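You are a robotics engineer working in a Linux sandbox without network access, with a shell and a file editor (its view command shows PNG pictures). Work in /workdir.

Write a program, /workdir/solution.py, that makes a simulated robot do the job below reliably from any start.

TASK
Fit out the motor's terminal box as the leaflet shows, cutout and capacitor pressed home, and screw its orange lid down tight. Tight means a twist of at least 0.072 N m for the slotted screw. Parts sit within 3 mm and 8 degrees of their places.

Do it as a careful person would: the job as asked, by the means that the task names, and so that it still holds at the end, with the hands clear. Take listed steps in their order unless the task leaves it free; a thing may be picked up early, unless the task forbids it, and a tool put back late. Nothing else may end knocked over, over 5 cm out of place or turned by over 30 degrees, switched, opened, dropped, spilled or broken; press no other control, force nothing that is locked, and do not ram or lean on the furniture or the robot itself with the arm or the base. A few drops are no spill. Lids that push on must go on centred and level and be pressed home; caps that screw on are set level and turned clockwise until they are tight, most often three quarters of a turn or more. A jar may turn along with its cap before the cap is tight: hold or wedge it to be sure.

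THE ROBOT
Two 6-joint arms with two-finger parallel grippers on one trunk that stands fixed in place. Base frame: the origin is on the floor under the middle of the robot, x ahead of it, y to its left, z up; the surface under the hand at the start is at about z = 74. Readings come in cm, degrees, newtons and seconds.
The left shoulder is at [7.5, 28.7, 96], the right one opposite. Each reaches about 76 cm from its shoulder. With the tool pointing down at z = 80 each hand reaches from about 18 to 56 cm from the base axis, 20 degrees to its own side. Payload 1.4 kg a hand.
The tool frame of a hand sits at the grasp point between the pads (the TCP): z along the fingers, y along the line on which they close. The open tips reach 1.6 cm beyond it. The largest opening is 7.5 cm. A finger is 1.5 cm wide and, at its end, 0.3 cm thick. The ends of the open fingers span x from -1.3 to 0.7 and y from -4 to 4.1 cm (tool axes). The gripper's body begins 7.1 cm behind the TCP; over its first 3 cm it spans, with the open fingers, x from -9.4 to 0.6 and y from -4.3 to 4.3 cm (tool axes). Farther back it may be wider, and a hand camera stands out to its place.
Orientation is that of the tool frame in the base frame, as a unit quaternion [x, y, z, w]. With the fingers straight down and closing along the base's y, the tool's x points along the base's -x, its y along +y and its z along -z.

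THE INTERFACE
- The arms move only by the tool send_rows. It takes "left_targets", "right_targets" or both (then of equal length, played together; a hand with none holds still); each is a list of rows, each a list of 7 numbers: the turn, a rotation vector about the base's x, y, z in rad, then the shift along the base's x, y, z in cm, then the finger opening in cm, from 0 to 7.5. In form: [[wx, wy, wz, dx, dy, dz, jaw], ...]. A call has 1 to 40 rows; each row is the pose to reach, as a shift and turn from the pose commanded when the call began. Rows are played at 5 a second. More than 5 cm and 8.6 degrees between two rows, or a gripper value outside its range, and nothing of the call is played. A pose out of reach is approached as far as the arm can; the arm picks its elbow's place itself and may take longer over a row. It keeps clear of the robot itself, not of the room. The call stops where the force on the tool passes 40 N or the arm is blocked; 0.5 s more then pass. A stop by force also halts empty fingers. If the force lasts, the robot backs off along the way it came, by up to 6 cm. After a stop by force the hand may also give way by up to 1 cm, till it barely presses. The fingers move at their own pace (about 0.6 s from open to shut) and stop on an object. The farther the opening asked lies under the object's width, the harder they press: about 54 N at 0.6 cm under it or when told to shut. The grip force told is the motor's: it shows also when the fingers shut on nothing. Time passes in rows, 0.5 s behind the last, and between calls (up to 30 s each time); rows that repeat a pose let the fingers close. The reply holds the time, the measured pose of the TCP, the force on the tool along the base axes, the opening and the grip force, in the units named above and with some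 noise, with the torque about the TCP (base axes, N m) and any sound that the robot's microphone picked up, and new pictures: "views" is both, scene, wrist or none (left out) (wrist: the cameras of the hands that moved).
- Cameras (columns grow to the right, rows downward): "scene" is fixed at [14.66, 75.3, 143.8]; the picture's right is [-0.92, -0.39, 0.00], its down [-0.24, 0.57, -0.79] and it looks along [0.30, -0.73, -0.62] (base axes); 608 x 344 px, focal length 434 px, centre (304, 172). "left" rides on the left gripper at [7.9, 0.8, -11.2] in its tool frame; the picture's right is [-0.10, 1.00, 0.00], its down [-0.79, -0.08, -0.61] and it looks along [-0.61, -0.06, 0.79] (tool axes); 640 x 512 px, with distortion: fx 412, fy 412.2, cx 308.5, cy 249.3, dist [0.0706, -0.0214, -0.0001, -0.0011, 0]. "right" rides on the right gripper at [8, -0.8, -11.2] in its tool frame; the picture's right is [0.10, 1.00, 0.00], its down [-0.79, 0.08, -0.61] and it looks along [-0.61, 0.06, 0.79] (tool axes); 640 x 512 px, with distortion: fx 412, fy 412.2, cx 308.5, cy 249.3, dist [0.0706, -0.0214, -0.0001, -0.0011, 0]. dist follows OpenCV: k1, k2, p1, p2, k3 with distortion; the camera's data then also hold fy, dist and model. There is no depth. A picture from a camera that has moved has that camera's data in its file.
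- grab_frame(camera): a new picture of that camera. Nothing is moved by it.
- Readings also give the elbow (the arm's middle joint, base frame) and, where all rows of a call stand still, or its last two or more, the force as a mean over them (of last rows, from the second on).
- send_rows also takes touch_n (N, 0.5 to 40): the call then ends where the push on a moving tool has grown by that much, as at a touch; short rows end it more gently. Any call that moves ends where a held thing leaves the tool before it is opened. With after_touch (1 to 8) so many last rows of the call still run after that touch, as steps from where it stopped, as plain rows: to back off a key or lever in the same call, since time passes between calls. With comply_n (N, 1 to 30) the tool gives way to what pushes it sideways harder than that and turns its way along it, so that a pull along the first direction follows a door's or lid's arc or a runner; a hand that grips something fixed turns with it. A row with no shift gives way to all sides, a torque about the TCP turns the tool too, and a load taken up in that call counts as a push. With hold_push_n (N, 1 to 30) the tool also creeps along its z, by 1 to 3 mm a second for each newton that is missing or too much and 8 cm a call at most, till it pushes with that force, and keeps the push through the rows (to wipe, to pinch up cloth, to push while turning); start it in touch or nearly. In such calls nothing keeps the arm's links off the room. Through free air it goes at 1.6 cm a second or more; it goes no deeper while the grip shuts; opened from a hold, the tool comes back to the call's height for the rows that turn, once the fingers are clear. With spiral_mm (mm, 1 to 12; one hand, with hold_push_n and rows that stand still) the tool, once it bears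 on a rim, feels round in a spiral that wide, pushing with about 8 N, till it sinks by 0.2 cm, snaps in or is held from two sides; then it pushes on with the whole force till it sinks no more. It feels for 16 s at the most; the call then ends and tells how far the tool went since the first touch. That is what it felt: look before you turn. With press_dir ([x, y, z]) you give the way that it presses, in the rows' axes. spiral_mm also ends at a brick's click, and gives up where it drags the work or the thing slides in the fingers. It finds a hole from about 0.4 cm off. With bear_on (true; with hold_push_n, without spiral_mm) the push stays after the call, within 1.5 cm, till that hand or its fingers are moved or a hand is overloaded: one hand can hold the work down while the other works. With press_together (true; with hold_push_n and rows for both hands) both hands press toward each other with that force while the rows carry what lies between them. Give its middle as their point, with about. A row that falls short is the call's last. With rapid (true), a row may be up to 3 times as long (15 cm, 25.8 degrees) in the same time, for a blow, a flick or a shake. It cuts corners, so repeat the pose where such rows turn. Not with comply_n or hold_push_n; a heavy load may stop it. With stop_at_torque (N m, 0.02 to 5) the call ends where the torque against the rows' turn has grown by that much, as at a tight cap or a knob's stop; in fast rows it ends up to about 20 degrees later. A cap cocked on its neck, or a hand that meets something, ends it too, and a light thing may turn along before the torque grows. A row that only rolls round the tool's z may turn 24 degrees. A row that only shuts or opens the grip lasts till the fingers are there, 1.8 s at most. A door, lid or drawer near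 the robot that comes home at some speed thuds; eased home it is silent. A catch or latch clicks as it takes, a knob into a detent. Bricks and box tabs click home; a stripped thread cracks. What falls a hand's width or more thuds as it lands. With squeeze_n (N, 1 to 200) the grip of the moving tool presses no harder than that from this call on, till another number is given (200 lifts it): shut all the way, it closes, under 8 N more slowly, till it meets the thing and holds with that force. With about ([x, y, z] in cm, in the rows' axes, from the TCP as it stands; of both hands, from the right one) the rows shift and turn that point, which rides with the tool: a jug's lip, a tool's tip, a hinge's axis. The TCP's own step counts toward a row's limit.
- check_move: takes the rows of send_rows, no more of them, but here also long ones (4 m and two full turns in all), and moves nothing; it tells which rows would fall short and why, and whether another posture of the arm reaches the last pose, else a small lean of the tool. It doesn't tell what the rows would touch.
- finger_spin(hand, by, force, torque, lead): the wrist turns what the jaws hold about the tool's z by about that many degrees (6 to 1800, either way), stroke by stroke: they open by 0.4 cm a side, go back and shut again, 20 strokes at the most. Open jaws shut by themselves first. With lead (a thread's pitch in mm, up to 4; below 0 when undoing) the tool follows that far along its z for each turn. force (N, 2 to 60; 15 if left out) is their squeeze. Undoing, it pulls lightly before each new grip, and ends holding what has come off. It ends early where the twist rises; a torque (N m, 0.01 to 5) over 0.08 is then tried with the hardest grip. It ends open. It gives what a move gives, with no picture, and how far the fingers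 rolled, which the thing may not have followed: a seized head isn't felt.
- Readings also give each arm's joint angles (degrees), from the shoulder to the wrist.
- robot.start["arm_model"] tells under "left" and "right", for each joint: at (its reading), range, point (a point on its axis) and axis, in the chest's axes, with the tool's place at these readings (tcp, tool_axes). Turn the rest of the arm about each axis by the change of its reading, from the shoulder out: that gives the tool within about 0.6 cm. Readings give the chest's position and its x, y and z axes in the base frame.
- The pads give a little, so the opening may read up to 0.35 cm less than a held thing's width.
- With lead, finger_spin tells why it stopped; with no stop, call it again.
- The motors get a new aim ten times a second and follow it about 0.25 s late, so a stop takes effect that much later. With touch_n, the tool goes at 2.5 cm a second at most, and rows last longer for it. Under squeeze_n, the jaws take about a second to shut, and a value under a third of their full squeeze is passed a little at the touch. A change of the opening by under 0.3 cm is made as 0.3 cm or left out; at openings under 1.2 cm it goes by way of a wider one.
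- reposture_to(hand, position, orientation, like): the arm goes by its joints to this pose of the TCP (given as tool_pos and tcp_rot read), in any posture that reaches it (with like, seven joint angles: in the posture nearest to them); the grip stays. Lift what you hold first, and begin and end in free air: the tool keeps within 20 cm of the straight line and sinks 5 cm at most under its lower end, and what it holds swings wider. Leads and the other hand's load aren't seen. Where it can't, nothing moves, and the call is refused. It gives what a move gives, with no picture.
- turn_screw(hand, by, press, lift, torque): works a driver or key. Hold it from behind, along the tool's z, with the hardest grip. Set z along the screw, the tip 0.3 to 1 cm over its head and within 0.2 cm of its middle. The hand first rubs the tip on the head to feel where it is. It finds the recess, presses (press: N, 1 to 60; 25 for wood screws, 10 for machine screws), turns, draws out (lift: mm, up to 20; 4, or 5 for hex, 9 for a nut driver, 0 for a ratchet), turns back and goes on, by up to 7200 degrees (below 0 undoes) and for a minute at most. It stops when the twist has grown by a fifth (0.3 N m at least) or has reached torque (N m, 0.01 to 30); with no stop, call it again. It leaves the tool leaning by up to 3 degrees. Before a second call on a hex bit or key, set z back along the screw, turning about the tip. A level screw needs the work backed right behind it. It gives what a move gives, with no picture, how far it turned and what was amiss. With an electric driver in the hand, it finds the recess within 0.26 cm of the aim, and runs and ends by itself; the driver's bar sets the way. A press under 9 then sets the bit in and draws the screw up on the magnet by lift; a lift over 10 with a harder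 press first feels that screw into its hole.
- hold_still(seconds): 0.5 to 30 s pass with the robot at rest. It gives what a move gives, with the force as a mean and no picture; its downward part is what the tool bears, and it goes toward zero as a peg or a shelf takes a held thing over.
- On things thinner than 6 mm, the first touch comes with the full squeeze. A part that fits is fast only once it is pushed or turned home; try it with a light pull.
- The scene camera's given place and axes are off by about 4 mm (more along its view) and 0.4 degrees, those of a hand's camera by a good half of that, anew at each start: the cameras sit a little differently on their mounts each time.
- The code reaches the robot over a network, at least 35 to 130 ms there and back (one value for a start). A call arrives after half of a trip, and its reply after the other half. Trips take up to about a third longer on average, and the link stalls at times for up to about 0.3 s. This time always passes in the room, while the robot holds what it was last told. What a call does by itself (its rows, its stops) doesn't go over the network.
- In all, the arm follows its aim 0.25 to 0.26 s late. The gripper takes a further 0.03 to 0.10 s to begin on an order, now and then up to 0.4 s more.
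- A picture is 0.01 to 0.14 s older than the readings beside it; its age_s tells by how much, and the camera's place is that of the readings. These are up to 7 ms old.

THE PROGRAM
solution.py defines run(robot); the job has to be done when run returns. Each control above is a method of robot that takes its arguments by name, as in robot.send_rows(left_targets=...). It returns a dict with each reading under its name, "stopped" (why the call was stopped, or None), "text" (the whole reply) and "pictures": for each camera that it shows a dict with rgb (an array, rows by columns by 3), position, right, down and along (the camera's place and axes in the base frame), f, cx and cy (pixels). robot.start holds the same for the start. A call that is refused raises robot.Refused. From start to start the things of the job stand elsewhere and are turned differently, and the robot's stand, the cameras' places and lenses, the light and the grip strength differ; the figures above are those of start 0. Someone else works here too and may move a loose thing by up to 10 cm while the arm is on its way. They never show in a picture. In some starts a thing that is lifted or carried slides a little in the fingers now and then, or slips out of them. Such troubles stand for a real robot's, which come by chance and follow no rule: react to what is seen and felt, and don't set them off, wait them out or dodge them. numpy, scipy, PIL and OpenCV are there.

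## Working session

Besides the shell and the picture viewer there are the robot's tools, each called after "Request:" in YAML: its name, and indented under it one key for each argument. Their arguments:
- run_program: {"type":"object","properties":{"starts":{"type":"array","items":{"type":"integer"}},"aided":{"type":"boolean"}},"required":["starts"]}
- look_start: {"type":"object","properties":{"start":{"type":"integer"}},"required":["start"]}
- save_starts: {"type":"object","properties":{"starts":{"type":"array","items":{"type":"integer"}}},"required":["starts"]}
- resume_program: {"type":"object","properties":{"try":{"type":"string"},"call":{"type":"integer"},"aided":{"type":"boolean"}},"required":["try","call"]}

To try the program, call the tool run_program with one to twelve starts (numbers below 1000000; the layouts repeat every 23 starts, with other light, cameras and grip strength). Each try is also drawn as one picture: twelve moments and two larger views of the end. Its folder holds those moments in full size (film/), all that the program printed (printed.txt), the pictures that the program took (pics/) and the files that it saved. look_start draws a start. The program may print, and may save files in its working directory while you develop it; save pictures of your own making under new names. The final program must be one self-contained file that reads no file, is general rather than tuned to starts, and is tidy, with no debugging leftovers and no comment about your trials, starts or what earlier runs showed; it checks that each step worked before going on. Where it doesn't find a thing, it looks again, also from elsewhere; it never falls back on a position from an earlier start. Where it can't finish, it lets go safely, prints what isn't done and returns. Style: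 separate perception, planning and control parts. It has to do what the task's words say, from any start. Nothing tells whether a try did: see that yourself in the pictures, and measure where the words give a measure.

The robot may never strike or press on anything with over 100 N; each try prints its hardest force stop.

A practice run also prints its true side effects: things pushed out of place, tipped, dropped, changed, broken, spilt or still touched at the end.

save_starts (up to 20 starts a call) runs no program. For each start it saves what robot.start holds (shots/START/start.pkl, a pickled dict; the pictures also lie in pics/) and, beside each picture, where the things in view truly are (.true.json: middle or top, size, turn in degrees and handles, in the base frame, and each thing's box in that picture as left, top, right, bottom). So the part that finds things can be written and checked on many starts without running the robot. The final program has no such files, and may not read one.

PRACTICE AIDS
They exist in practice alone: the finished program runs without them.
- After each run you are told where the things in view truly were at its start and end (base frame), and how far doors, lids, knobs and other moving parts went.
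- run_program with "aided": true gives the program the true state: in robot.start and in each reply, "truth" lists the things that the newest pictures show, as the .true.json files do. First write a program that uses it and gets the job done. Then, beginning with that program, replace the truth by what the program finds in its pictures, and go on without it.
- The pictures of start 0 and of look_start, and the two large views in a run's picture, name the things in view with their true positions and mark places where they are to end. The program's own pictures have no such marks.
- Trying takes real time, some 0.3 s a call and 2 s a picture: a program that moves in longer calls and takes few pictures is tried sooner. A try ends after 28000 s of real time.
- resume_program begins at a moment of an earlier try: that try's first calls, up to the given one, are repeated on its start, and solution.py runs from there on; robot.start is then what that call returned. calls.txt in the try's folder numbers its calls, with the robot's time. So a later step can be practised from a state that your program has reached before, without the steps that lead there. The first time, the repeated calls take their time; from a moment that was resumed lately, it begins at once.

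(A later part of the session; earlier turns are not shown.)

```bash
cd /workdir; sed -n 330,727p src/40_planning.py
```

```text
            poses += [part.resting(rest, place, yaw) @ frame(rz(twin)) for yaw in range(0, 360, 30) for rest, twin in ways]
    stops = [on_bench(part, pose) for pose in poses if space.distance(apply(pose, body), 3).min() > 1.3]
    turned_over = any(0 < rest < len(FLAT_RESTS) for rest in rests)
    for flat, tip in zip(stops * turned_over, itertools.cycle((ry(13), rx(13), ry(-13), rx(-13), ry(13)))):
        tipped = flat.pose @ frame(tip)
        if np.abs(flat.pose[2, :3]).max() > 0.99:
            stops.append(on_bench(part, shift(z=TABLE_Z - apply(tipped, part.shape.points)[:, 2].min()) @ tipped))
            stops[-1].settles = flat
    return stops


class Move:
    """One pick and place: by which hand, with which grasp, and whereto. The jaws come with the tool at a pose in
    the part's frame; if that is askew, they turn the part as they shut and it ends with another grip. A move with
    a stroke doesn't grip at all, but rakes the part along the bench."""

    def __init__(self, hand, tool, width, target, final, cost):
        self.hand, self.tool, self.width, self.target, self.final, self.cost = hand, tool, width, target, final, cost
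        self.grip, self.opening, self.askew, self.sink = inverse(tool), min(width + BENCH_SPARE, FULL_OPENING), False, 0.0
        self.stroke = None

    def doubtful(self):
        return self.askew and self.cost > 8


def plan_moves(part, source, goals, stops, spaces):
    """The cheapest chain of moves from a station to one of the goals, by way of stops on the bench if needed."""
    grasps = all_grasps(part)
    own = np.tile(grasps.cost + 4.0, len(spaces))
    everything = np.ones(len(own), bool)

    def exact(station, wanted):
        return np.concatenate([station.costs(s, grasps, w) for s, w in zip(spaces, np.split(wanted, len(spaces)))])

    def move(column, target, final, cost):
        hand, index = divmod(column, len(grasps.cost))
        return Move(spaces[hand].name, grasps.tool[index], grasps.width[index], target, final, cost)

    take = exact(source, everything) + own
    at_goals = np.array([exact(goal, everything) for goal in goals])
    leave = 2 * at_goals.min(0)
    if not (np.isfinite(take).any() and np.isfinite(leave).any()):
        return None
    column = int(np.argmin(take + leave))
    best = [move(column, goals[at_goals[:, column].argmin()], True, (take + leave)[column])]
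    if best[0].cost < take.min() + leave.min() + 4.0:
        return best
    stops = stops()
    table = np.array([np.concatenate([s.rough_costs(space, grasps) for space in spaces]) for s in stops])
    checked, settled = np.zeros(len(stops), bool), np.array([stops.index(stop.settles) for stop in stops], int)
    for most in (2, 3, 4):
        while len(stops):
            held, rested = [take], []
            for _ in range(most - 1):
                rested.append((held[-1] + table).min(1))
                held.append((rested[-1][:, None] + table[settled]).min(0) + own)
            column = int(np.argmin(held[-1] + leave))
            cost = (held[-1] + leave)[column]
            if not cost < best[0].cost:
                break
            moves, used = [move(column, goals[at_goals[:, column].argmin()], True, cost)], []
            for before, at_stop in zip(held[-2::-1], rested[::-1]):
                used.append(int(np.argmin(at_stop + table[settled, column])))
                column = int(np.argmin(before + table[used[-1]]))
                moves.insert(0, move(column, stops[used[-1]], False, cost))
            used += list(settled[used])
            if checked[used].all():
                best = moves
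                break
            for row in set(used):
                if not checked[row]:
                    table[row], checked[row] = exact(stops[row], np.isfinite(table[row])), True
        if np.isfinite(best[0].cost):
            return best
    return None


def cheapest_ways(kind, ways, rng):
    """The cheapest ways of a kind and their costs, found by varying the better ones of a lot less and less."""
    ways = ways[np.isfinite(kind.poses(ways)[2])][:1500]
    for spread in np.geomspace(0.16, 0.02, 2 * len(kind.steps) - 2 if len(ways) else 0):
        ways = ways[np.argsort(kind.costs(ways, 10))[:30]]
        varied = np.repeat(ways, 10, 0) + rng.normal(0, spread, (10 * len(ways), len(kind.steps))) * kind.steps
        ways = np.vstack([ways, np.clip(varied, *kind.bounds)])
    best = sorted(zip(kind.costs(ways, np.inf), ways), key=first)[:8] if len(ways) else []
    return [(cost, way, kind) for cost, way in best if np.isfinite(cost)]


class Pinches:
    """Ways to pinch a lying part askew. Each is a square grasp's number, the shares of the greatest tilt and yaw
    by which the tool is turned away from that, and how far the jaws push the part along the bench as they shut."""

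    steps = (12, 1, 1, 2)

    def __init__(self, thing, space, width, spare):
        self.thing, self.space, self.width, self.opening = thing, space, width, min(width + spare, FULL_OPENING)
        self.crowded = Space(space.arm, space.obstacles + part_obstacles(thing.part, thing.pose))
        self.grasps = all_grasps(thing.part)
        squares, balls = thing.pose @ self.grasps.tool, hand_balls(space.name, width)
        clear = (apply(squares, balls[:, :3])[..., 2] - balls[:, 3])[:, balls[:, 2] < -7].min(1) > TABLE_Z + 0.5
        self.level = np.flatnonzero(clear & (self.grasps.width == width) & (np.abs(squares[:, 2, 1]) < 0.3))
        self.bounds = (0, -1, -1, -1), (len(self.level) - 1, 1, 1, 1)

    def poses(self, ways):
        """The shut tool's poses with the fingertips clear of the bench, the grips that result, and their costs."""
        part, chosen, (tilt, yaw, push) = self.thing.part, self.level[ways[:, 0].astype(int)], ways[:, 1:].T
        square, most = self.thing.pose @ self.grasps.tool[chosen], {LID: (18, 28), SCREW: (16, 50)}.get(part, (58, 50))
        facing, pivot = rz(heading(square[:, :3, 1].T)), apply(square, [Z])[:, 0]
        turn = rz(most[1] * yaw) @ facing @ ry(most[0] * tilt) @ np.swapaxes(facing, 1, 2)
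        tools = frame(turn, pivot) @ frame(pos=-pivot) @ square
        lowest = apply(tools, finger_shape(self.width).points)[..., 2].min(1)
        back = frame(pos=np.outer(np.maximum(TABLE_Z - lowest, 0) / np.minimum(tools[:, 2, 2], -0.1), Z))
        tools, grips = tools @ back, inverse(self.grasps.tool[chosen] @ back)
        tools[:, :2, 3] += push[:, None] * unit(tools[:, :2, 1])
        depth = apply(grips, part.holds[0][2][:1])[:, 0, 2] * (part is not LID)
        cost = self.grasps.cost[chosen] + 5 * (tilt**2 + yaw**2 + push**2) + 8 * np.maximum(depth - 1.2, 0) + lean_cost(tools) / 2
        return tools, grips, np.where(depth < TIP_Z + 0.1, cost + self.space.strain(self.space.arm.solve(tools)), np.inf)

    def sinks(self, tools):
        return (self.opening - self.width) / 2 * np.abs(tools[..., 2, 1])

    def costs(self, ways, penalty):
        tools, _, cost = self.poses(ways)
        low, high = (frame(pos=np.outer(self.sinks(tools) + z, Z)) @ tools for z in (0.3, BENCH_RISE))
        cost += sum(self.crowded.work_cost(raised, self.opening, 0.25, penalty) for raised in (low, high)) / 2
        cost[~self.space.in_view(high, self.thing.pose[:3, 3] + Z / 2)] += penalty
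        return cost + self.space.work_cost(tools, self.width, -0.05, penalty) + self.opening - self.width

    def best(self, rng):
        return cheapest_ways(self, rng.uniform(*self.bounds, (25000, 4)) * (1, 1, 1, 0.3), rng) if len(self.level) else []


def plan_fetch(thing, stops, spaces, rng):
    """A move that brings a part which cannot be gripped squarely to a better place on the bench; or None."""
    stops = [on_bench(thing.part, shift(z=0.3) @ s.pose) for s in stops if np.linalg.norm((s.pose - thing.pose)[:2, 3]) > 5]
    widths = np.unique(all_grasps(thing.part).width)
    kinds = [Pinches(thing, *choice) for choice in itertools.product(spaces, widths, (1.6, 2.6))]
    options = [option for kind in kinds for option in kind.best(rng)]
    for anyhow, (cost, way, kind) in itertools.product((False, True), sorted(options, key=first)[:16]):
        (tool,), (grip,), _ = kind.poses(way[None])
        choices = [any_way_up(stop, thing.part, grip, kind.width) for stop in stops] if anyhow else stops
        stop, sink = easiest_stop(choices, kind.space, grip, kind.width), kind.sinks(tool)
        if stop:
            move = Move(kind.space.name, inverse(thing.pose) @ shift(z=sink) @ tool, kind.width, stop, False, cost)
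            move.grip, move.opening, move.askew, move.sink = grip, kind.opening, True, sink
            return move
    return None


class Rakes:
    """Ways to rake a part along the bench: with the flat of the shut fingertips or, as a screw would roll off that,
    with both of them as a fork. Each way is the number of one of the given shifts, the tool's turn (about the
    vertical, down from it and about itself), its height as a share of the greatest, the gap to the part that it
    starts with (below zero it is set down on the part), and the share of the shift that it makes."""

    steps = (6, 50, 40, 60, 2, 2, 2)

    def __init__(self, thing, space, shifts, efforts):
        self.space, self.shifts, self.efforts = space, np.array(shifts), np.array(efforts)
        self.body, self.centre = apply(thing.pose, thing.part.shape.points) - thing.pose[:3, 3], thing.pose[:3, 3]
        self.top = min(self.centre[2] + self.body[:, 2].max() - TABLE_Z, 3.0)
        self.fork, self.highest = (FORK, 0.25) if thing.part is SCREW else (0.0, self.top - 0.1)
        depths = np.arange(TIP_Z, -2.5, -0.15)
        back, front, thick = (np.interp(-depths, -FINGER[:, 0], FINGER[:, k]) for k in (1, 2, 3))
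        self.outline = np.vstack([np.c_[x, side * (thick + self.fork / 2), depths] for x in (back, front) for side in (-1, 1)])
        self.bounds = (0, -200, 0, -200, 0, 0 if self.fork else -0.7, 0.4), (len(shifts) - 0.01, 200, 72, 200, 1, 0.8, 1)

    def poses(self, ways):
        """The tool's poses just behind the part, the shifts from there on, and their costs."""
        chosen, (around, lean, roll, height, gap, share) = ways[:, 0].astype(int), ways[:, 1:].T
        tools, ahead = frame(rz(around) @ ry(lean) @ rz(roll) @ DOWN), unit(self.shifts[chosen])
        tools[:, 2, 3] = height * self.highest - apply(tools, finger_shape(self.fork).points)[..., 2].min(1)
        fingers = apply(tools, self.outline)
        lead = np.where(fingers[..., 2] < self.top, np.einsum("npi,ni->np", fingers, ahead), -99)
        touching = lead > lead.max(1, keepdims=True) - 0.4
        contact = np.einsum("npi,np->ni", fingers, touching / touching.sum(1, keepdims=True))
        behind = gap - (ahead @ self.body.T).min(1) + lead.max(1) - np.sum(contact * ahead, 1)
        tools[:, :3, 3] += (self.centre - contact - behind[:, None] * ahead) * (1, 1, 0) + TABLE_Z * Z
        broadside = np.abs(np.sum(unit(tools[:, :2, 1]) * ahead[:, :2], 1))
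        shifts = share[:, None] * self.shifts[chosen]
        start, end = (np.linalg.norm((self.centre + way - self.space.arm.base)[:, :2], axis=1) for way in (0 * shifts, shifts))
        cost = self.efforts[chosen] + contact[:, 2] + 2 * height + 3 * (2 - gap - share - 2 * np.minimum(gap, 0)) + (lean / 55) ** 2
        cost += (6 * broadside**2 if self.fork else 3 - 3 * broadside) + 1.5 * (np.maximum(end, 58) - np.maximum(start, 58))
        return tools, shifts + gap[:, None] * ahead, cost + self.space.strain(self.space.arm.solve(tools))

    def costs(self, ways, penalty):
        tools, shifts, cost = self.poses(ways)
        for share, height in ((0, RAKE_RISE), (0, 0.3), (0.5, 0.3), (1, 0.3)):
            cost += 1.5 * self.space.work_cost(frame(pos=share * shifts + height * Z) @ tools, self.fork, 0.1, penalty)
        return cost + 6 * ~self.space.in_view(shift(z=RAKE_RISE) @ tools, self.centre + Z / 2)


def grip_chance(thing, place, spaces):
    """For which share of the turns that it may get a part can be gripped squarely at a place."""
    stations = [on_bench(thing.part, thing.part.resting(thing.rest, place, yaw)) for yaw in range(0, 360, 52)]
    return np.mean([any(np.isfinite(s.costs(space, all_grasps(thing.part), True)).any() for space in spaces) for s in stations])


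def plan_rake(thing, spaces, clutter, rng, drifts=()):
    """A move that rakes a part towards a free place at which it is easier to grip, and not back against the
    directions of earlier ones if that can be helped; or None."""
    here, body = thing.pose[:3, 3], apply(thing.pose, carried_balls(thing.part, np.eye(4))[:, :3]) + 0.3 * Z
    room, inland, headroom = spaces[0].distance(body, 2).min(), clutter.inland(here), DECK.distance(here[None] + 8 * Z)[0]
    shifts, efforts = [], []
    for ahead in rz(np.arange(0, 360, 20)) @ X:
        options = []
        for length in range(1, 14):
            if spaces[0].distance(body + length * ahead, 2).min() < min(room, 1.0) - 0.2:
                break
            if DECK.distance(here[None] + length * ahead + 8 * Z)[0] < min(headroom, 3.0) - 0.1:
                break
            if length % 3 == 1 and length > 1 and clutter.inland(here + length * ahead) >= min(inland, thing.part.radius + 4):
                options.append((0.3 * length + 8 * (1 - grip_chance(thing, here + length * ahead, spaces)), length))
        if options and min(options)[0] < 8.5:
            efforts.append(min(options)[0] + sum(8 * max(-ahead @ drift, 0) for drift in drifts))
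            shifts.append(min(options)[1] * ahead)
    kinds = [Rakes(thing, space, shifts, efforts) for space in spaces if shifts]
    options = [option for kind in kinds for option in cheapest_ways(kind, rng.uniform(*kind.bounds, (15000, 7)), rng)]
    if not options:
        return None
    cost, way, kind = min(options, key=first)
    (tool,), (stroke,), _ = kind.poses(way[None])
    move = Move(kind.space.name, inverse(thing.pose) @ tool, 0.0, None, False, cost)
    move.opening, move.stroke = kind.fork, stroke
    return move


def plan_topple(thing, spaces, clutter, rng):
    """A move that tips a standing screw over, by a short stroke at the height of its shank; or None."""
    lying = Thing(SCREW, 0, shift(*thing.pose[:3, 3]))
    move = plan_rake(lying, spaces, clutter, rng)
    if move:
        move.tool, move.stroke = inverse(thing.pose) @ shift(z=1.35) @ lying.pose @ move.tool, 3.5 * unit(move.stroke)
    return move


def easiest_stop(stops, space, grip, width):
    """The station at which a part that is held like this is best set down, upright if possible; or None."""
    grasp = Grasps(inverse(grip)[None], np.array([width]), [0])
    costs = [stop.costs(space, grasp, True)[0] + 3 * (stop.pose[2, 2] < 0.9) for stop in stops]
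    return stops[int(np.argmin(costs))] if np.isfinite(costs).any() else None


def any_way_up(stop, part, grip, width):
    """A station near a stop at which an upright tool brings a part down to the bench, however it is held."""
    tool = frame(rz(heading((stop.pose @ inverse(grip))[:3, 1]) - 90) @ DOWN, stop.pose[:3, 3])
    lowest = apply(tool, np.vstack([apply(grip, part.shape.points), finger_shape(width).points]))[:, 2].min()
    return Station(shift(z=TABLE_Z + 0.2 - lowest) @ tool @ grip, 0.5, stop.rise, -0.2)


def viewpoints(space, target, distances, rng, steepest, judge=None, count=5000, keep=300):
    """Postures from which the hand's camera has a free view of a point, each with a cost; judge may add to
    the costs of the camera's poses."""
    slant, around, spin = steepest * np.sqrt(rng.random(count)), *rng.uniform(0, 360, (2, count))
    camera = rz(around) @ ry(180 - slant) @ rz(spin)
    sight = camera @ unit(Z - 0.27 * Y)
    distance = rng.uniform(*distances, count)
    eyes = target - sight * distance[:, None]
    postures = space.arm.solve(frame(camera, eyes) @ inverse(CAMERA_MOUNT[space.name]))
    cost = space.strain(postures) + (np.degrees(np.arccos(-sight[:, 2])) / steepest) ** 2 + distance / distances[1]
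    cost += judge(frame(camera, eyes)) if judge else 0
    keep = np.argsort(cost)[: min(keep, np.isfinite(cost).sum())]
    if not len(keep):
        return postures[:0], cost[:0]
    postures, cost, eyes = postures[keep], cost[keep], eyes[keep]
    way = target + (eyes - target)[:, None] * np.linspace(0.2, 1, 12)[:, None]
    in_sight = space.distance(way.reshape(-1, 3), 2).reshape(len(eyes), -1).min(1) > 1.2
    good = in_sight & (space.clearance(postures, hand_balls(space.name, FULL_OPENING)) > 2.5)
    return postures[good], cost[good]


def spread_out(postures, cost, count, used=()):
    """Some of the postures, as unlike each other and the used ones as can be had cheaply."""
    chosen = list(used)
    for _ in range(min(count, len(postures))):
        apart = np.linalg.norm(postures[:, None] - np.array(chosen), axis=2).min(1) if chosen else 0
        chosen.append(postures[np.argmax(apart - 0.25 * cost)])
    return chosen[len(used) :]


def tour(postures, start):
    left = list(postures)
    while left:
        start = left.pop(int(np.argmin(np.linalg.norm((np.array(left) - start) * JOINT_REACH, axis=1))))
        yield start


def in_sight(view, camera, points, box):
    """Which points on the bench a camera with this view's lens would show clearly."""
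    local, eye = apply(inverse(camera), points), camera[:3, 3]
    distance = np.linalg.norm(local, axis=1)
    clear = (local[:, 2] > 1) & (distance < 55) & (eye[2] - points[:, 2] > 0.55 * distance)
    clear &= view.sees(view.lens(local), 20)
    into_box = inverse(box)
    clear[clear] = ~PLATFORM.hides(points[clear], eye, -1.5)
    clear[clear] = ~MOTOR.hides(apply(into_box, points[clear]), apply(into_box, [eye])[0], -1.5)
    return clear


def plan_sweep(spaces, lenses, views, points, box, rng, times=2, most=16):
    """Postures for each arm from which, together with the views so far, the points are all seen often enough."""
    wanted = np.full(len(points), times) - sum(in_sight(view, view.pose, points, box).astype(int) for view in views)
    options = []
    for space in spaces:
        postures = np.radians(rng.uniform((-110, -45, 40, 0, -50, -110), (110, 55, 130, 85, 50, 110), (2500, 6)))
        postures = postures[space.strain(postures) < 1]
        postures = postures[space.clearance(postures, hand_balls(space.name, FULL_OPENING)) > 2.5][:350]
        cameras = space.arm.forward(postures) @ CAMERA_MOUNT[space.name]
        options += [(space.name, q, in_sight(lenses[space.name], c, points, box)) for q, c in zip(postures, cameras)]
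    chosen = {space.name: [] for space in spaces}
    for _ in range(most):
        gains = np.array([seen for _, _, seen in options]) @ np.maximum(wanted, 0) ** 2
        if gains.max() < 6:
            break
        name, posture, seen = options.pop(int(gains.argmax()))
        chosen[name].append(posture)
        wanted = wanted - seen
    return chosen


def fingertips(tilt):
    """The pose of a leaning tool whose fingertips rest on the origin, with their pads' lowest part above it."""
    rot = DOWN @ ry(tilt)
    corners = np.array([(x, 0, z) for z, *edges, _ in FINGER[:2] for x in edges]) @ rot.T
    along = np.interp(tilt, (-45, -20, -8, 0, 8, 20, 43), (0.57, 0.4, 0.2, 0, -0.3, -0.5, -0.8))
    pad = rot @ (along, 0, np.interp(tilt, (20, 43), (TIP_Z, 1.2)))
    return frame(rot, (-pad[0], 0, -corners[:, 2].min()))


def plan_press(spaces, top, newtons, opening, yaws):
    """The arm and the tool's pose for pressing on a pose's origin; None if there is none. At a yaw of zero the
    fingers close along the pose's y."""
    tools = top @ np.array([frame(rz(yaw)) @ fingertips(tilt) for yaw in yaws for tilt in range(-40, 31, 5)])
    point, options = top[:3, 3], []
    for space in spaces:
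        postures = space.arm.solve(tools)
        give = space.arm.give(postures, point, newtons)
        cost = lean_cost(tools) + space.strain(postures + give) + 3 * np.linalg.norm(give, axis=1)
        for height in (0.3, 3.0):
            cost += space.work_cost(shift(z=height) @ tools, opening)
        options.append((cost.min(), space.name, tools[cost.argmin()]))
    cost, name, tool = min(options, key=first)
    return (name, tool) if np.isfinite(cost) else None


def plan_strokes(spaces, hole, enough):
    """The arm and the tool's poses for the longest clockwise turn of a screw's head, or for the easiest and most
    upright one of enough degrees; None if all are too short."""
    yaws, options = np.arange(720, 0, -STROKE_STEP), [(10, None)]
    for space in spaces:
        for tilt in range(-70, 46, 5):
            tools = frame(rz(yaws), hole) @ fingertips(tilt)
            cost = sum(space.work_cost(shift(z=z) @ tools[:72], STROKE_OPENING, 0.1) for z in (0.3, STROKE_LIFT))
            smooth = np.abs(np.diff(space.arm.solve(tools), axis=0, prepend=0)).max(1) < 0.3
            runs, count = ndimage.label(np.tile(np.isfinite(cost), 2) & smooth)
            awkward = 1 + 0.003 * abs(tilt) + 0.1 * (tilt > 0) + 0.03 * max(-45 - tilt, 0)
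            for run in (np.flatnonzero(runs == k + 1) for k in range(count)):
                for part in np.lib.stride_tricks.sliding_window_view(run, min(len(run), enough // STROKE_STEP + 1)):
                    merit = STROKE_STEP * (len(part) - 1) / (awkward + 0.02 * cost[part % 72].mean())
                    options.append((merit, (space.name, tools[part])))
    return max(options, key=first)[1]


class Doubt:
    """Guesses at how far a held part truly is from where the pictures put it, which is least sure along the line
    of sight. Each touch-down that is stopped makes some of them less likely."""

    def __init__(self, sight, spread, farther, rng, count=4000):
        along = 0.11 * rng.standard_t(3, (count, 1))
        along = farther + spread * np.where(np.abs(along) < 0.58, along, 0)
        self.errors = spread * rng.normal(0, 0.04, (count, 3)) + along * sight
        self.sight, self.weights, self.rng = sight, np.full(count, 1 / count), rng

    def seen_to_move(self, by):
        """The part has slid by this much, or it only seems so."""
        count = len(self.errors)
        along = self.rng.normal(0, np.linalg.norm(by) / 2, (count, 1))
        self.errors += along * self.sight - self.rng.uniform(0, 1, (count, 1)) * by

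    def stopped_at(self, offset, ledges):
        truly = offset + self.errors
        aside = np.linalg.norm(truly[:, :2], axis=1)
        chance = 0.004 + 0.08 * ((truly[:, 2] < max(ledges)) & (aside < 0.2))
        for height, (inner, outer) in ledges.items():
            over = (0.15 + ramp(aside - inner, -0.045, 0.045)) * (1 - ramp(aside - outer, 0, 0.1))
            chance += over * np.exp(-0.5 * ((truly[:, 2] - height) / 0.06) ** 2)
        self.weights *= chance
        self.weights /= self.weights.sum()

    def chance_below(self, height, level):
        return self.weights @ (height + self.errors[:, 2] < level)

    def aim(self):
        """The seeming offset at which the part most likely is right over its seat."""
        tried = self.errors[self.rng.choice(len(self.errors), 150, p=self.weights)]
        near = np.exp(-np.sum((tried[:, None, :2] - self.errors[:, :2]) ** 2, 2) / (2 * 0.06**2)) * self.weights
        best = near[near.sum(1).argmax()]
        return -best @ self.errors / best.sum()
```

```bash
cd /workdir; cat src/37_bench.py
```

```text
# ======================================================================================
# Perception: the bench's wood, what stands on it, and which part lies where.
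# ======================================================================================

TALLEST, PERCHED = 27, TABLE_Z + 0.85
LEAFLET_WIDTH, LEAFLET_SLOPE = 42, 1.9


def hues(image):
    """How warm, how green and how bright each pixel is. The cameras flatten a bright red, which is made up for."""
    red, green, blue = np.moveaxis(image, -1, 0)
    total = red + blue + 4
    greenness = (2 * green - red - blue) / total - 0.06 * ramp(red, 150, 240)
    return np.stack([(red - blue) / total, greenness, (red + green + blue) / 3 + 1], -1)


def wood_colour(views, box):
    """The bench's warmth and greenness in these pictures, taken from a ring around the motor."""
    ring = np.vstack([circle(*box[:2, 3], TABLE_Z, radius, 90)[:, :3] for radius in (11, 15, 19)])
    seen = [hues(view.lookup(view.image, view.project(ring[in_sight(view, view.pose, ring, box)]))) for view in views]
    return np.median(np.vstack(seen), 0)[:2]


def ramp(values, low, high):
    return np.clip((values - low) / (high - low), 0, 1).astype(np.float32)


def convex_outline(mask, share):
    """The convex hull of those pieces of a mask that have at least this share of the largest one's size."""
    _, labels, stats, _ = cv2.connectedComponentsWithStats(mask.astype(np.uint8))
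    sizes = stats[:, cv2.CC_STAT_AREA] * (np.arange(len(stats)) > 0)
    hull = np.zeros(mask.shape, np.uint8)
    if sizes.max() > 0:
        fill_hull(hull, np.argwhere((sizes >= share * sizes.max())[labels])[:, ::-1])
    return hull > 0


class Tones:
    """A picture against the wood around each pixel: its warmth, its light, and maps of grey, brass, orange and
    wood. Orange may be paled by glare."""

    def __init__(self, view):
        warm, green, light = np.moveaxis(hues(view.image), -1, 0)
        warm = warm / view.wood[0]
        alike = (np.abs(green - view.wood[1]) < 0.04) & (warm > 0.55) & (warm < 1.25) & ~view.blind
        typical = alike & (np.abs(warm - 1) < 0.12)
        level = np.median(light[typical]) if typical.sum() > 500 else np.median(light)
        weight = grown(alike & (light < 2.2 * level) & (light > 0.3 * level), -2).astype(np.float32)

        def blurred(image):
            small = cv2.resize(image.astype(np.float32), None, fx=0.125, fy=0.125, interpolation=cv2.INTER_AREA)
            return cv2.resize(cv2.GaussianBlur(small, (0, 0), 2.5), image.shape[::-1])

        share = blurred(weight) + 0.01
        self.warm = (warm * share / (blurred(weight * warm) + 0.01)).astype(np.float32)
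        self.light = (light * share / (blurred(weight * light) + 0.01 * level)).astype(np.float32)
        seam = 2 * int(0.08 * view.focal[0] / max(view.pose[2, 3] - TABLE_Z, 10) + 0.6) + 1
        seamless = cv2.morphologyEx(self.light, cv2.MORPH_CLOSE, np.ones((seam, seam)))
        self.grey = np.maximum(ramp(self.warm, 0.9, 0.5) * ramp(self.warm, -1.6, -1.0), ramp(seamless, 0.47, 0.27))
        self.brass = ramp(self.warm, 1.1, 1.35) * ramp(self.light, 0.35, 0.6)
        glare = ramp(view.image[..., 0], 235, 250) * ramp(warm, 0.35, 0.55) * (~alike | (self.light > 1.15))
        self.orange = np.maximum(redness(view), 0.8 * glare)
        wood = alike & (np.abs(self.warm - 1) < 0.22) & (self.light > 0.4) & (self.light < 1.6)
        self.wood = cv2.medianBlur(wood.astype(np.uint8), 5) > 0
        self.beyond = ~grown(convex_outline(self.wood, 0.15), -2)


@functools.lru_cache(maxsize=6)
def tones(view):
    return Tones(view)


class Clutter:
    """A map of the bench: where bare wood was seen, and how high unknown things may stand everywhere else."""

    def __init__(self, box, radius=62):
        self.steps = np.stack(np.meshgrid(*[np.arange(-radius, radius + 1)] * 2, 0, indexing="ij"), -1)[:, :, 0]
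        self.pose, self.extent = shift(*box[:2, 3], TABLE_Z), np.array([radius, radius, TALLEST])
        self.cells = apply(self.pose, self.steps)
        self.free = np.zeros((TALLEST, *self.cells.shape[:2]), bool)
        self.bare, self.leaflet, self.slack = self.free[0].copy(), None, 0.0
        self.explained = {MOTOR: self.footprint(MOTOR, box, 3), PLATFORM: self.footprint(PLATFORM, np.eye(4), 1)}

    @property
    def known(self):
        """The places of the things that are known by themselves, and therefore left off the map."""
        return np.any(list(self.explained.values()), 0)

    def carve(self, view):
        """Marks the places as free beyond which the picture shows wood."""
        inner = cv2.distanceTransform(np.pad(tones(view).wood, 1).astype(np.uint8), cv2.DIST_L2, 3)[1:-1, 1:-1]
        for level, free in enumerate(self.free):
            wanted = ~free & ~self.bare
            local = apply(inverse(view.pose), self.cells[wanted] + level * Z)
            pixels, depth = view.lens(local), local[:, 2]
            room = view.lookup(inner, pixels) * view.inside(pixels) * depth / view.focal[0]
            free[wanted] = (room > 0.25 + 0.012 * depth) & (depth > 3) & (depth < 75)
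            self.bare = self.free[0].copy()

    def footprint(self, shape, pose, margin=2):
        mask = np.zeros(self.bare.shape, np.uint8)
        fill_hull(mask, (apply(pose, shape.points) - self.cells[0, 0])[:, 1::-1])
        return grown(mask, margin)

    def find_leaflet(self):
        """The pose of the leaflet's straight foot, which has bare wood before it and none behind; or None."""
        empty = (grown(grown(self.bare, 1), -1) | self.known | ~self.top).astype(np.float32)
        kernel = np.repeat(np.r_[[0.5] * 2, [-1.0] * 6][:, None], LEAFLET_WIDTH - 3, 1) / (LEAFLET_WIDTH - 3)
        middle, options = len(empty) // 2, [(0.5, None)]
        for turn in rz(heading(self.pose[:2, 3]) + np.arange(-60, 60, 1.5)):
            turned = ndimage.map_coordinates(empty, np.moveaxis(self.steps @ turn.T + middle, -1, 0)[:2], order=1, cval=1)
            score = cv2.filter2D(turned, -1, kernel, anchor=(kernel.shape[1] // 2, 2))
            _, merit, _, (aside, back) = cv2.minMaxLoc(score[middle + 8 : middle + 40, middle - 30 : middle + 30])
            options.append((merit, self.pose @ frame(turn) @ shift(back + 8, aside - 30)))
        return max(options, key=first)[1]

    def past_leaflet(self, places):
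        """How far places are behind the leaflet's foot, and how far beyond its ends."""
        back, aside, _ = np.moveaxis(apply(inverse(self.leaflet), places), -1, 0)
        return back, np.abs(aside) - LEAFLET_WIDTH / 2

    def rebuild(self):
        """Works out the bench's outline and the distances to the clutter. A thin shaft may have been carved
        away, so whatever is not low counts up to where a long stretch was seen to be free. Clutter that reaches
        into the margin around a part counts as low there."""
        self.top = convex_outline(grown(grown(self.bare, -1), 1), 1.0)
        stretches = np.array([self.free[level : level + 8].all(0) for level in range(TALLEST - 8)])
        low, high = (np.where(free.any(0), free.argmax(0), TALLEST) for free in (self.free, stretches))
        height = np.where(grown(self.top, -1) & ~self.known, np.where(low > 5, high, low), 0)
        margin = self.known & ~grown(self.known, -2) & ~self.explained[MOTOR] & (low > 3) & (low < 9)
        height[margin & ndimage.binary_dilation(height > 2, iterations=2, mask=margin)] = 2
        tall = grown(grown(height > 13, -1), 2)
        height = np.where(tall, TALLEST, np.where(height > 1, np.clip(np.where(height > 13, low, height) - 2, 2, 11), 0))
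        self.leaflet = self.find_leaflet() if self.leaflet is None else self.leaflet
        if self.leaflet is not None:
            back, beside = self.past_leaflet(self.cells)
            card = np.clip(LEAFLET_SLOPE * (back + 1.5), 2, TALLEST)
            height = np.where((back > -2) & (beside < 3), np.minimum(height, card), height)
            height = np.where((back > 0) & (back < 20) & (beside < 0), card, height)
        self.field = ndimage.distance_transform_edt(np.arange(TALLEST + 12) >= height[..., None]).astype(np.float32)

    def distance(self, points):
        return ndimage.map_coordinates(self.field, (points - self.cells[0, 0]).T, order=1, mode="nearest") + self.slack

    def cell(self, places):
        return tuple(np.clip(np.round(places - self.cells[0, 0])[..., :2], 0, len(self.bare) - 1).astype(int).T)

    def on_top(self, place):
        """Whether a place is on the open part of the bench."""
        back, beside = (0, 0) if self.leaflet is None else self.past_leaflet(place[None])
        return grown(self.top, 2)[self.cell(place)] and not (back > 1 and beside < 2)

    def inland(self, places):
        """How far places are from the bench's edge."""
        return ndimage.distance_transform_edt(self.top)[self.cell(places)]

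    def bare_around(self, places, radius):
        return grown(grown(grown(self.bare, 1), -1) | (self.known & self.top), -radius)[self.cell(places)]


class Spot:
    """A patch in one picture that might be a part: its place on the bench and its area in square cm."""

    def __init__(self, view, place, area, clearness):
        self.view, self.place, self.area, self.clearness = view, place, area, clearness


def off_bench(view, box):
    """The pixels that show the hand, the motor or what is beyond the bench."""
    ahead = apply(inverse(view.pose), [box[:3, 3] - 7 * Z])[0, 2] > 0
    return view.blind | tones(view).beyond | (view.paint(MOTOR, box, 4) & ahead)


def find_spots(view, box):
    """The grey or orange patches of a picture that have wood around them."""
    tone, hidden, spots = tones(view), off_bench(view, box), []
    for region, level, areas in ((tone.grey, 0.6, (0.25, 30)), (tone.orange, 1.5, (35, 260))):
        count, labels, stats, centres = cv2.connectedComponentsWithStats(((region > 0.5) & ~hidden).astype(np.uint8))
        places = view.on_level(centres, TABLE_Z + level)
        distances = np.linalg.norm(places - view.pose[:3, 3], axis=1)
        depths = np.maximum(apply(inverse(view.pose), places)[:, 2], 1)
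        area = stats[:, cv2.CC_STAT_AREA] * depths**3 / distances / view.focal.prod()
        for label in np.flatnonzero((area > areas[0]) & (area < areas[1]) & (distances < 65)):
            width = int(0.5 * view.focal[0] / distances[label]) + 1
            patch = np.pad(labels == label, 2 * width)
            ring = grown(patch, 2 * width) & ~grown(patch, width)
            seen = np.pad(~hidden, 2 * width)[ring]
            wood = np.pad(tone.wood & ~hidden, 2 * width)[ring]
            if label and seen.mean() > 0.3 and wood.sum() > 0.5 * seen.sum():
                spots.append(Spot(view, places[label], area[label], wood.mean() * wood.sum() / seen.sum() * 30 / (15 + distances[label])))
    return spots


def group_spots(spots):
    """Lists of the spots that show one and the same thing, the clearest first."""
    groups = []
    for spot in sorted(spots, key=lambda s: -s.clearness):
        apart = [np.linalg.norm((g[0].place - spot.place)[:2]) - 0.45 * np.sqrt(g[0].area) for g in groups]
        apart = [a + 9 * ((g[0].area > 32) != (spot.area > 32)) for a, g in zip(apart, groups)]
        if apart and min(apart) < 1.1:
            groups[int(np.argmin(apart))].append(spot)
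        else:
            groups.append([spot])
    return groups


def marks_score(view, part, pose):
    """How well the picture's colours agree with the part's white, black and brass faces, from -1 to 1."""
    if not part.marks:
        return 1.0 if part is LID else 0.6
    points, normals, colours = (np.array(column) for column in zip(*part.marks))
    eye = (inverse(pose) @ view.pose)[:3, 3]
    facing = np.sum(unit(eye - points) * normals, 1)
    pixels = view.project(points, pose)
    weight = np.clip(2.5 * facing - 0.8, 0, 1) * view.sees(pixels) * ~part.shape.hides(points, eye, 0.06)
    around = pixels[:, None] + np.vstack([np.zeros(2), CORNERS]) * 0.1 * view.focal[0] / np.linalg.norm(eye)
    light = ramp(sample(tones(view).light, around).max(1), 0.75, 1.15)
    warm = ramp(sample(tones(view).warm, around).max(1), 0.45, 0.8)
    brass = sample(tones(view).brass, around).max(1)
    shades = {"white": light * (1 - warm), "black": (1 - light) * (1 - brass), "brass": np.maximum(brass, light * warm)}
    agree = np.select([colours == name for name in shades], list(shades.values()))
    return np.sum(weight * (2 * agree - 1)) / (weight.sum() + 0.5)


def part_region(view, part):
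    if part is LID:
        return tones(view).orange
    return np.maximum(tones(view).grey, tones(view).brass) if part is CUTOUT else tones(view).grey


def rough_matches(view, part, poses, reach, hidden):
    """A score for each pose of a resting part, and the pose moved by up to reach cm to where it matches best."""
    vote = np.where(hidden, 0, 2 * part_region(view, part) - 1).astype(np.float32)
    pixels = int(reach * view.focal[0] / np.linalg.norm(poses[0][:3, 3] - view.pose[:3, 3])) + 1
    matches = [cover_score(view, part.shape, pose, vote, pixels) for pose in poses]
    return np.array([score + 0.25 * marks_score(view, part, pose) for score, pose in matches]), [m[1] for m in matches]


def refine_resting(view, part, pose, hidden):
    """The exact fit of a resting part from a rough pose."""
    prior = turned_belief(pose[:3, :3], (0.5, 0.5, 15), (1, 1, 0.2))
    fit = fit_shape(view, part.shape, pose, prior, (6, 4, 3), part_region(view, part), hidden)
    return fit_shape(view, part.shape, fit.pose, prior, (3, 2, 2), None, hidden, pose)


class Thing:
    """A part as it lies on the bench; the lead is that of its score over any other way to lie."""

    def __init__(self, part, rest, pose, score=1.0, lead=1.0):
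        self.part, self.rest, self.score, self.lead = part, rest, score, lead
        self.pose = part.resting(rest, pose[:3, 3], heading((pose @ inverse(part.rests[rest]))[:3, 0]))

    def on_box(self):
        return self.pose[2, 3] > RIM_Z - BOX_HEIGHT

    def shows_as(self, spot):
        near = np.linalg.norm((spot.place - self.pose[:3, 3])[:2]) < 1.6 + self.part.radius / 3
        return near and self.part.areas[0] < spot.area < self.part.areas[1]


def wood_around(view, part, pose, hidden):
    """The share of bare wood in a ring around a part's outline."""
    scale = view.focal[0] / np.linalg.norm(pose[:3, 3] - view.pose[:3, 3])
    ring = view.paint(part.shape, pose, int(0.8 * scale)) & ~view.paint(part.shape, pose, int(0.35 * scale)) & ~hidden
    return tones(view).wood[ring].sum() / (ring.sum() + 1.0)


def recognise(spots, part, box):
    """The part's best match to some spots of one thing, judged by all of them and fitted to the first."""
    ways = [(rest, yaw) for rest in range(len(part.rests)) for yaw in range(0, part.yaw_range(rest), 12)]
    scores, matches = np.array([-0.04 * (rest > 0) for rest, _ in ways]), []
    for spot in spots:
        place = spot.view.on_level(spot.view.project([spot.place]), part.rests[0][2, 3])[0]
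        hidden = off_bench(spot.view, box)
        poses = [part.resting(rest, place, yaw) for rest, yaw in ways]
        score, moved = rough_matches(spot.view, part, poses, 0.3 + part.radius / 3, hidden)
        scores += spot.clearness * score / sum(s.clearness for s in spots)
        matches.append((moved, hidden))
    best = int(scores.argmax())
    rest, yaw = ways[best]
    rivals = [s for s, (r, y) in zip(scores, ways) if r != rest or abs(wrap(y - yaw, part.yaw_range(r))) > 40]
    pose = refine_resting(spots[0].view, part, matches[0][0][best], matches[0][1]).pose
    alone = ramp(wood_around(spots[0].view, part, pose, matches[0][1]), 0.1, 0.5)
    return Thing(part, rest, pose, alone * scores[best], scores[best] - max(rivals))


def assign(groups, wanted, box):
    """The things that these groups of spots most likely are, as many of the wanted parts as can be found."""
    groups = [group for group in groups if group[0].clearness > 0.17]
    merit, things = np.zeros((len(groups), len(wanted))), {}
    for row, group in enumerate(groups):
        support = min(1.0, 2 * sum(spot.clearness for spot in group)) ** 0.5
        for part in set(wanted):
            if part.areas[0] < group[0].area < part.areas[1]:
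                things[row, part] = recognise(group[:4], part, box)
                merit[row, [w is part for w in wanted]] = max(support * things[row, part].score - 0.45, 0)
    return [things[row, wanted[k]] for row, k in zip(*linear_sum_assignment(-merit)) if merit[row, k] > 0]


def stands_out(view, part, pose):
    """How much a part's outline sets off its colour from the surroundings, and how sharp it is; each up to 1."""
    inner, outer = view.paint(part.shape, pose), view.paint(part.shape, pose, 5)
    inside, ring = (part_region(view, part)[mask & ~view.blind] for mask in (inner, outer & ~inner))
    pixels, normals = pixels_and_normals(view, silhouette(view, part.shape, pose), pose)
    sharp = ramp(find_edges(view.image, pixels, normals, 1.5)[1], 4, 30)[view.sees(pixels)]
    return inside.sum() / (len(inside) + 9) - ring.sum() / (len(ring) + 1), sharp.sum() / (len(sharp) + 4)


def refit_resting(view, part, pose, prior, reach):
    """The best of several fits of a part near a pose on the bench, by its edges or by its colour; None if none
    matches. Bare metal may show only one of the two."""
    shifted = best_shift(view, part.shape, pose, reach)
    shifted[:3, 3] = view.on_level(view.project(shifted[None, :3, 3]), pose[2, 3])[0]
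    covering = rough_matches(view, part, [pose], reach, view.blind)[1][0]
    fits = [fit_shape(view, part.shape, start, prior, (5, 3, 2, 2), anchor=pose) for start in (pose, shifted, covering)]
    if part is SCREW:
        fits.append(fit_shape(view, part.shape, covering, prior, (4, 3, 2), part_region(view, part), anchor=pose))
    scores = [fit.share / 2 + sum(stands_out(view, part, fit.pose)) - 0.2 if part is SCREW else fit.share for fit in fits]
    return fits[int(np.argmax(scores))].pose if max(scores) > 0.55 else None


def find_again(view, thing):
    """The exact pose of a thing in a close picture that should show it; None if it is not there."""
    prior = turned_belief(thing.pose[:3, :3], (0.5, 0.5, 8), (0.6, 0.6, 0.4))
    seen = refit_resting(view, thing.part, thing.pose, prior, 1.4)
    if seen is None or angle_between(seen, thing.pose) > 15:
        return None
    return frame(Thing(thing.part, thing.rest, seen).pose[:3, :3], seen[:3, 3])


def mask_out(view, things):
    """Makes a picture blind to those of the things that it shows, lest they merge with what lies against them."""
    for thing in things:
        place = apply(inverse(view.pose), thing.pose[None, :3, 3])
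        if 0 < place[0, 2] < 50 and view.sees(view.lens(place))[0]:
            pose = find_again(view, thing)
            view.blind = view.blind if pose is None else view.blind | view.paint(thing.part.shape, pose, 2)
    return view


def find_at_fingertips(view, thing, level):
    """The pose of a thing on the bench, which the fingertips have felt at this level. Where it doesn't stand
    out in the picture, it is taken to be on the line of sight to where it was last seen."""
    height = thing.part.rests[thing.rest][2, 3] + (level - 0.055 - TABLE_Z if level < PERCHED else 0.1)
    start = frame(thing.pose[:3, :3], view.on_level(view.project(thing.pose[None, :3, 3]), height)[0])
    seen = refit_resting(view, thing.part, start, turned_belief(start[:3, :3], (0.3, 0.3, 4), (0.4, 0.4, 0.005)), 1.2)
    return start if seen is None else seen


@functools.lru_cache(maxsize=2)
def bare_metal(view):
    return np.minimum(tones(view).grey, 1 - redness(view))


def fit_screw(view, shape, start, prior, reaches, **options):
    """The fit of a screw or of its head, whose share also counts how much of the head shows bare metal."""
    fit = fit_shape(view, shape, start, prior, reaches, **options)
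    head = view.paint(HEAD, fit.pose) & ~view.blind
    fit.share = (fit.share + min(bare_metal(view)[head].sum() / (0.7 * head.sum() + 1), 1)) / 2
    return fit


def find_seated(view, part, pose, screens):
    """The pose of a part that should be at a pose, if the picture shows it there or close by; else None."""
    fitter = fit_screw if part is SCREW else fit_shape
    starts = [pose, best_shift(view, part.shape, pose, 0.8, screens)]
    fits = [fitter(view, part.shape, s, belief(4, 0.3), (5, 3, 2, 2), anchor=pose, screens=screens) for s in starts]
    fit = max(fits, key=lambda f: f.share)
    return fit.pose if fit.share > 0.55 else None


def walls_in_view(view, box):
    """The long wall and the end wall that a picture shows well. At a glancing angle their edges merge."""
    eye = (inverse(box) @ view.pose)[:3, 3]
    return np.sign(eye[:2]) * (np.abs(eye[:2]) - (BOX_X, BOX_Y) > 0.3 * eye[2])


def track_box(view, shape, known, prior, screens, wide):
    """The fit of the open or closed box near a known pose. Long edges can hold a fit that is off along them, so
    it is also tried from beside; a poor one, or a wide search, from farther off and turned."""

    def best_from(starts):
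        return max((fit_shape(view, shape, s, prior, (7, 5, 3, 2, 2), screens=screens) for s in starts), key=lambda f: f.share)

    fit = best_from([known, best_shift(view, shape, known, 1.2, screens)])
    if fit.share < 0.88:
        beside = best_from(fit.pose @ shift(*step * way) for step in (-0.7, -0.35, 0.35, 0.7) for way in (X, Y))
        fit = beside if beside.share > fit.share + 0.03 else fit
    if fit.share < (0.8 if wide else 0.7):
        turns, reach = (np.arange(-30, 31, 3), 11) if wide else (np.arange(-7.5, 8, 2.5), 2)
        pushed = best_from(best_shift(view, shape, known @ frame(rz(turn)), reach, screens) for turn in turns)
        fit = pushed if pushed.share > max(fit.share + 0.12, 0.66) and pushed.count > 60 else fit
    return fit


def lid_on_box(view, box):
    """The lid's pose in the box's frame, from a picture that shows a wall under it; None if it shows none."""
    starts = [best_shift(view, LID.shape, box @ frame(tilt), 1.2) for tilt in (np.eye(3), rx(3), rx(-3), ry(3), ry(-3))]
    lid = max((fit_shape(view, LID.shape, s, belief(3, 0.7), (8, 5, 3, 2, 2)) for s in starts), key=lambda f: f.share)
    under, screens = frame(box[:3, :3], lid.pose[:3, 3]), [(LID.shape, lid.pose)]
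    starts = [under, best_shift(view, WALLS, under, 0.8, screens)]
    fits = [fit_shape(view, WALLS, s, belief(0.6, (0.15, 0.4, 0.3)), (5, 3, 2, 2), anchor=under, screens=screens) for s in starts]
    walls = max(fits, key=lambda f: f.share)
    clear = min(lid.share, walls.share) > 0.78 and walls.information[4, 4] > 0.03**-2
    return inverse(walls.pose) @ lid.pose if clear else None


def head_height(view, hole, screens):
    """How high a screw's head stands over its hole; None if the picture shows none."""
    prior = belief(0.3, (0.05, 0.05, 0.2))
    fits = [fit_screw(view, HEAD, hole @ shift(z=z), prior, (4, 3, 2, 2), screens=screens) for z in (0.0, 0.2, 0.4, 0.6)]
    fit = max(fits, key=lambda f: f.share)
    return (inverse(hole) @ fit.pose)[2, 3] if fit.share > 0.7 else None


def fit_held_screw(view, grip, along_sight, screens):
    """A screw is too small for its distance or its lean to be measured: it is only moved across the line of sight."""
    prior = turned_belief(along_sight.T @ grip[:3, :3], (0.5, 0.03, 0.5), (0.15, 0.04, 0.01))
    starts = [view.tool @ shift(*along_sight @ (x, 0, 0)) @ grip for x in (0, -0.25, 0.25, -0.5, 0.5, -0.75, 0.75)]
    starts += [fit_shape(view, SCREW.shape, s, prior, (5, 3, 2), bare_metal(view), screens=screens).pose for s in starts[:3]]
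    fits = [fit_screw(view, SCREW.shape, start, prior, (3, 2, 2), screens=screens) for start in starts]
    most, known = max(fit.count for fit in fits) + 1, starts[0][:3, 3]
    return max(fits, key=lambda fit: fit.share + 0.4 * fit.count / most - 0.4 * np.linalg.norm(fit.pose[:3, 3] - known))


def fit_held(view, part, grip, screens=()):
    """The fit of a part in the fingers. Where it no longer matches the known grip, it has slid or turned. Its size
    in the picture tells how far away it is."""
    along_sight = ry(heading((grip - inverse(view.tool) @ view.pose)[[2, 0], 3]))
    if part is SCREW:
        return fit_held_screw(view, grip, along_sight, screens)
    prior = turned_belief(along_sight.T @ grip[:3, :3], 0.5, (0.15, 0.04, 0.15))
    fits = [fit_shape(view, part.shape, view.tool @ grip, prior, (4, 3, 2, 2), screens=screens)]
    if fits[0].share < 0.8:
        prior = turned_belief(along_sight.T @ grip[:3, :3], (1.5, 8, 1.5), (0.3, 0.04, 0.3))
        slides = [along_sight @ (x, 0, z) for x in (-0.4, 0, 0.4) for z in ((0, 0.4, 0.8) if part is LID else (0,))]
        slides += [-drop * view.tool[2, :3] * (1, 0, 1) for drop in (0.5, 1.0, 1.5, 2.0) if drop < part.radius / 2]
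        turned = [frame(ry(turn)) @ shift(z=-1) @ grip for turn in ((-30, -15, 15, 30) if part is LID else (-15, 15))]
        for start in [shift(*slide) @ grip for slide in slides] + [shift(z=1) @ t for t in turned]:
            fits.append(fit_shape(view, part.shape, view.tool @ start, prior, (10, 7, 4, 3, 2, 2), screens=screens))
    return max(fits, key=lambda fit: fit.share + 0.1 * (fit is fits[0]))
```

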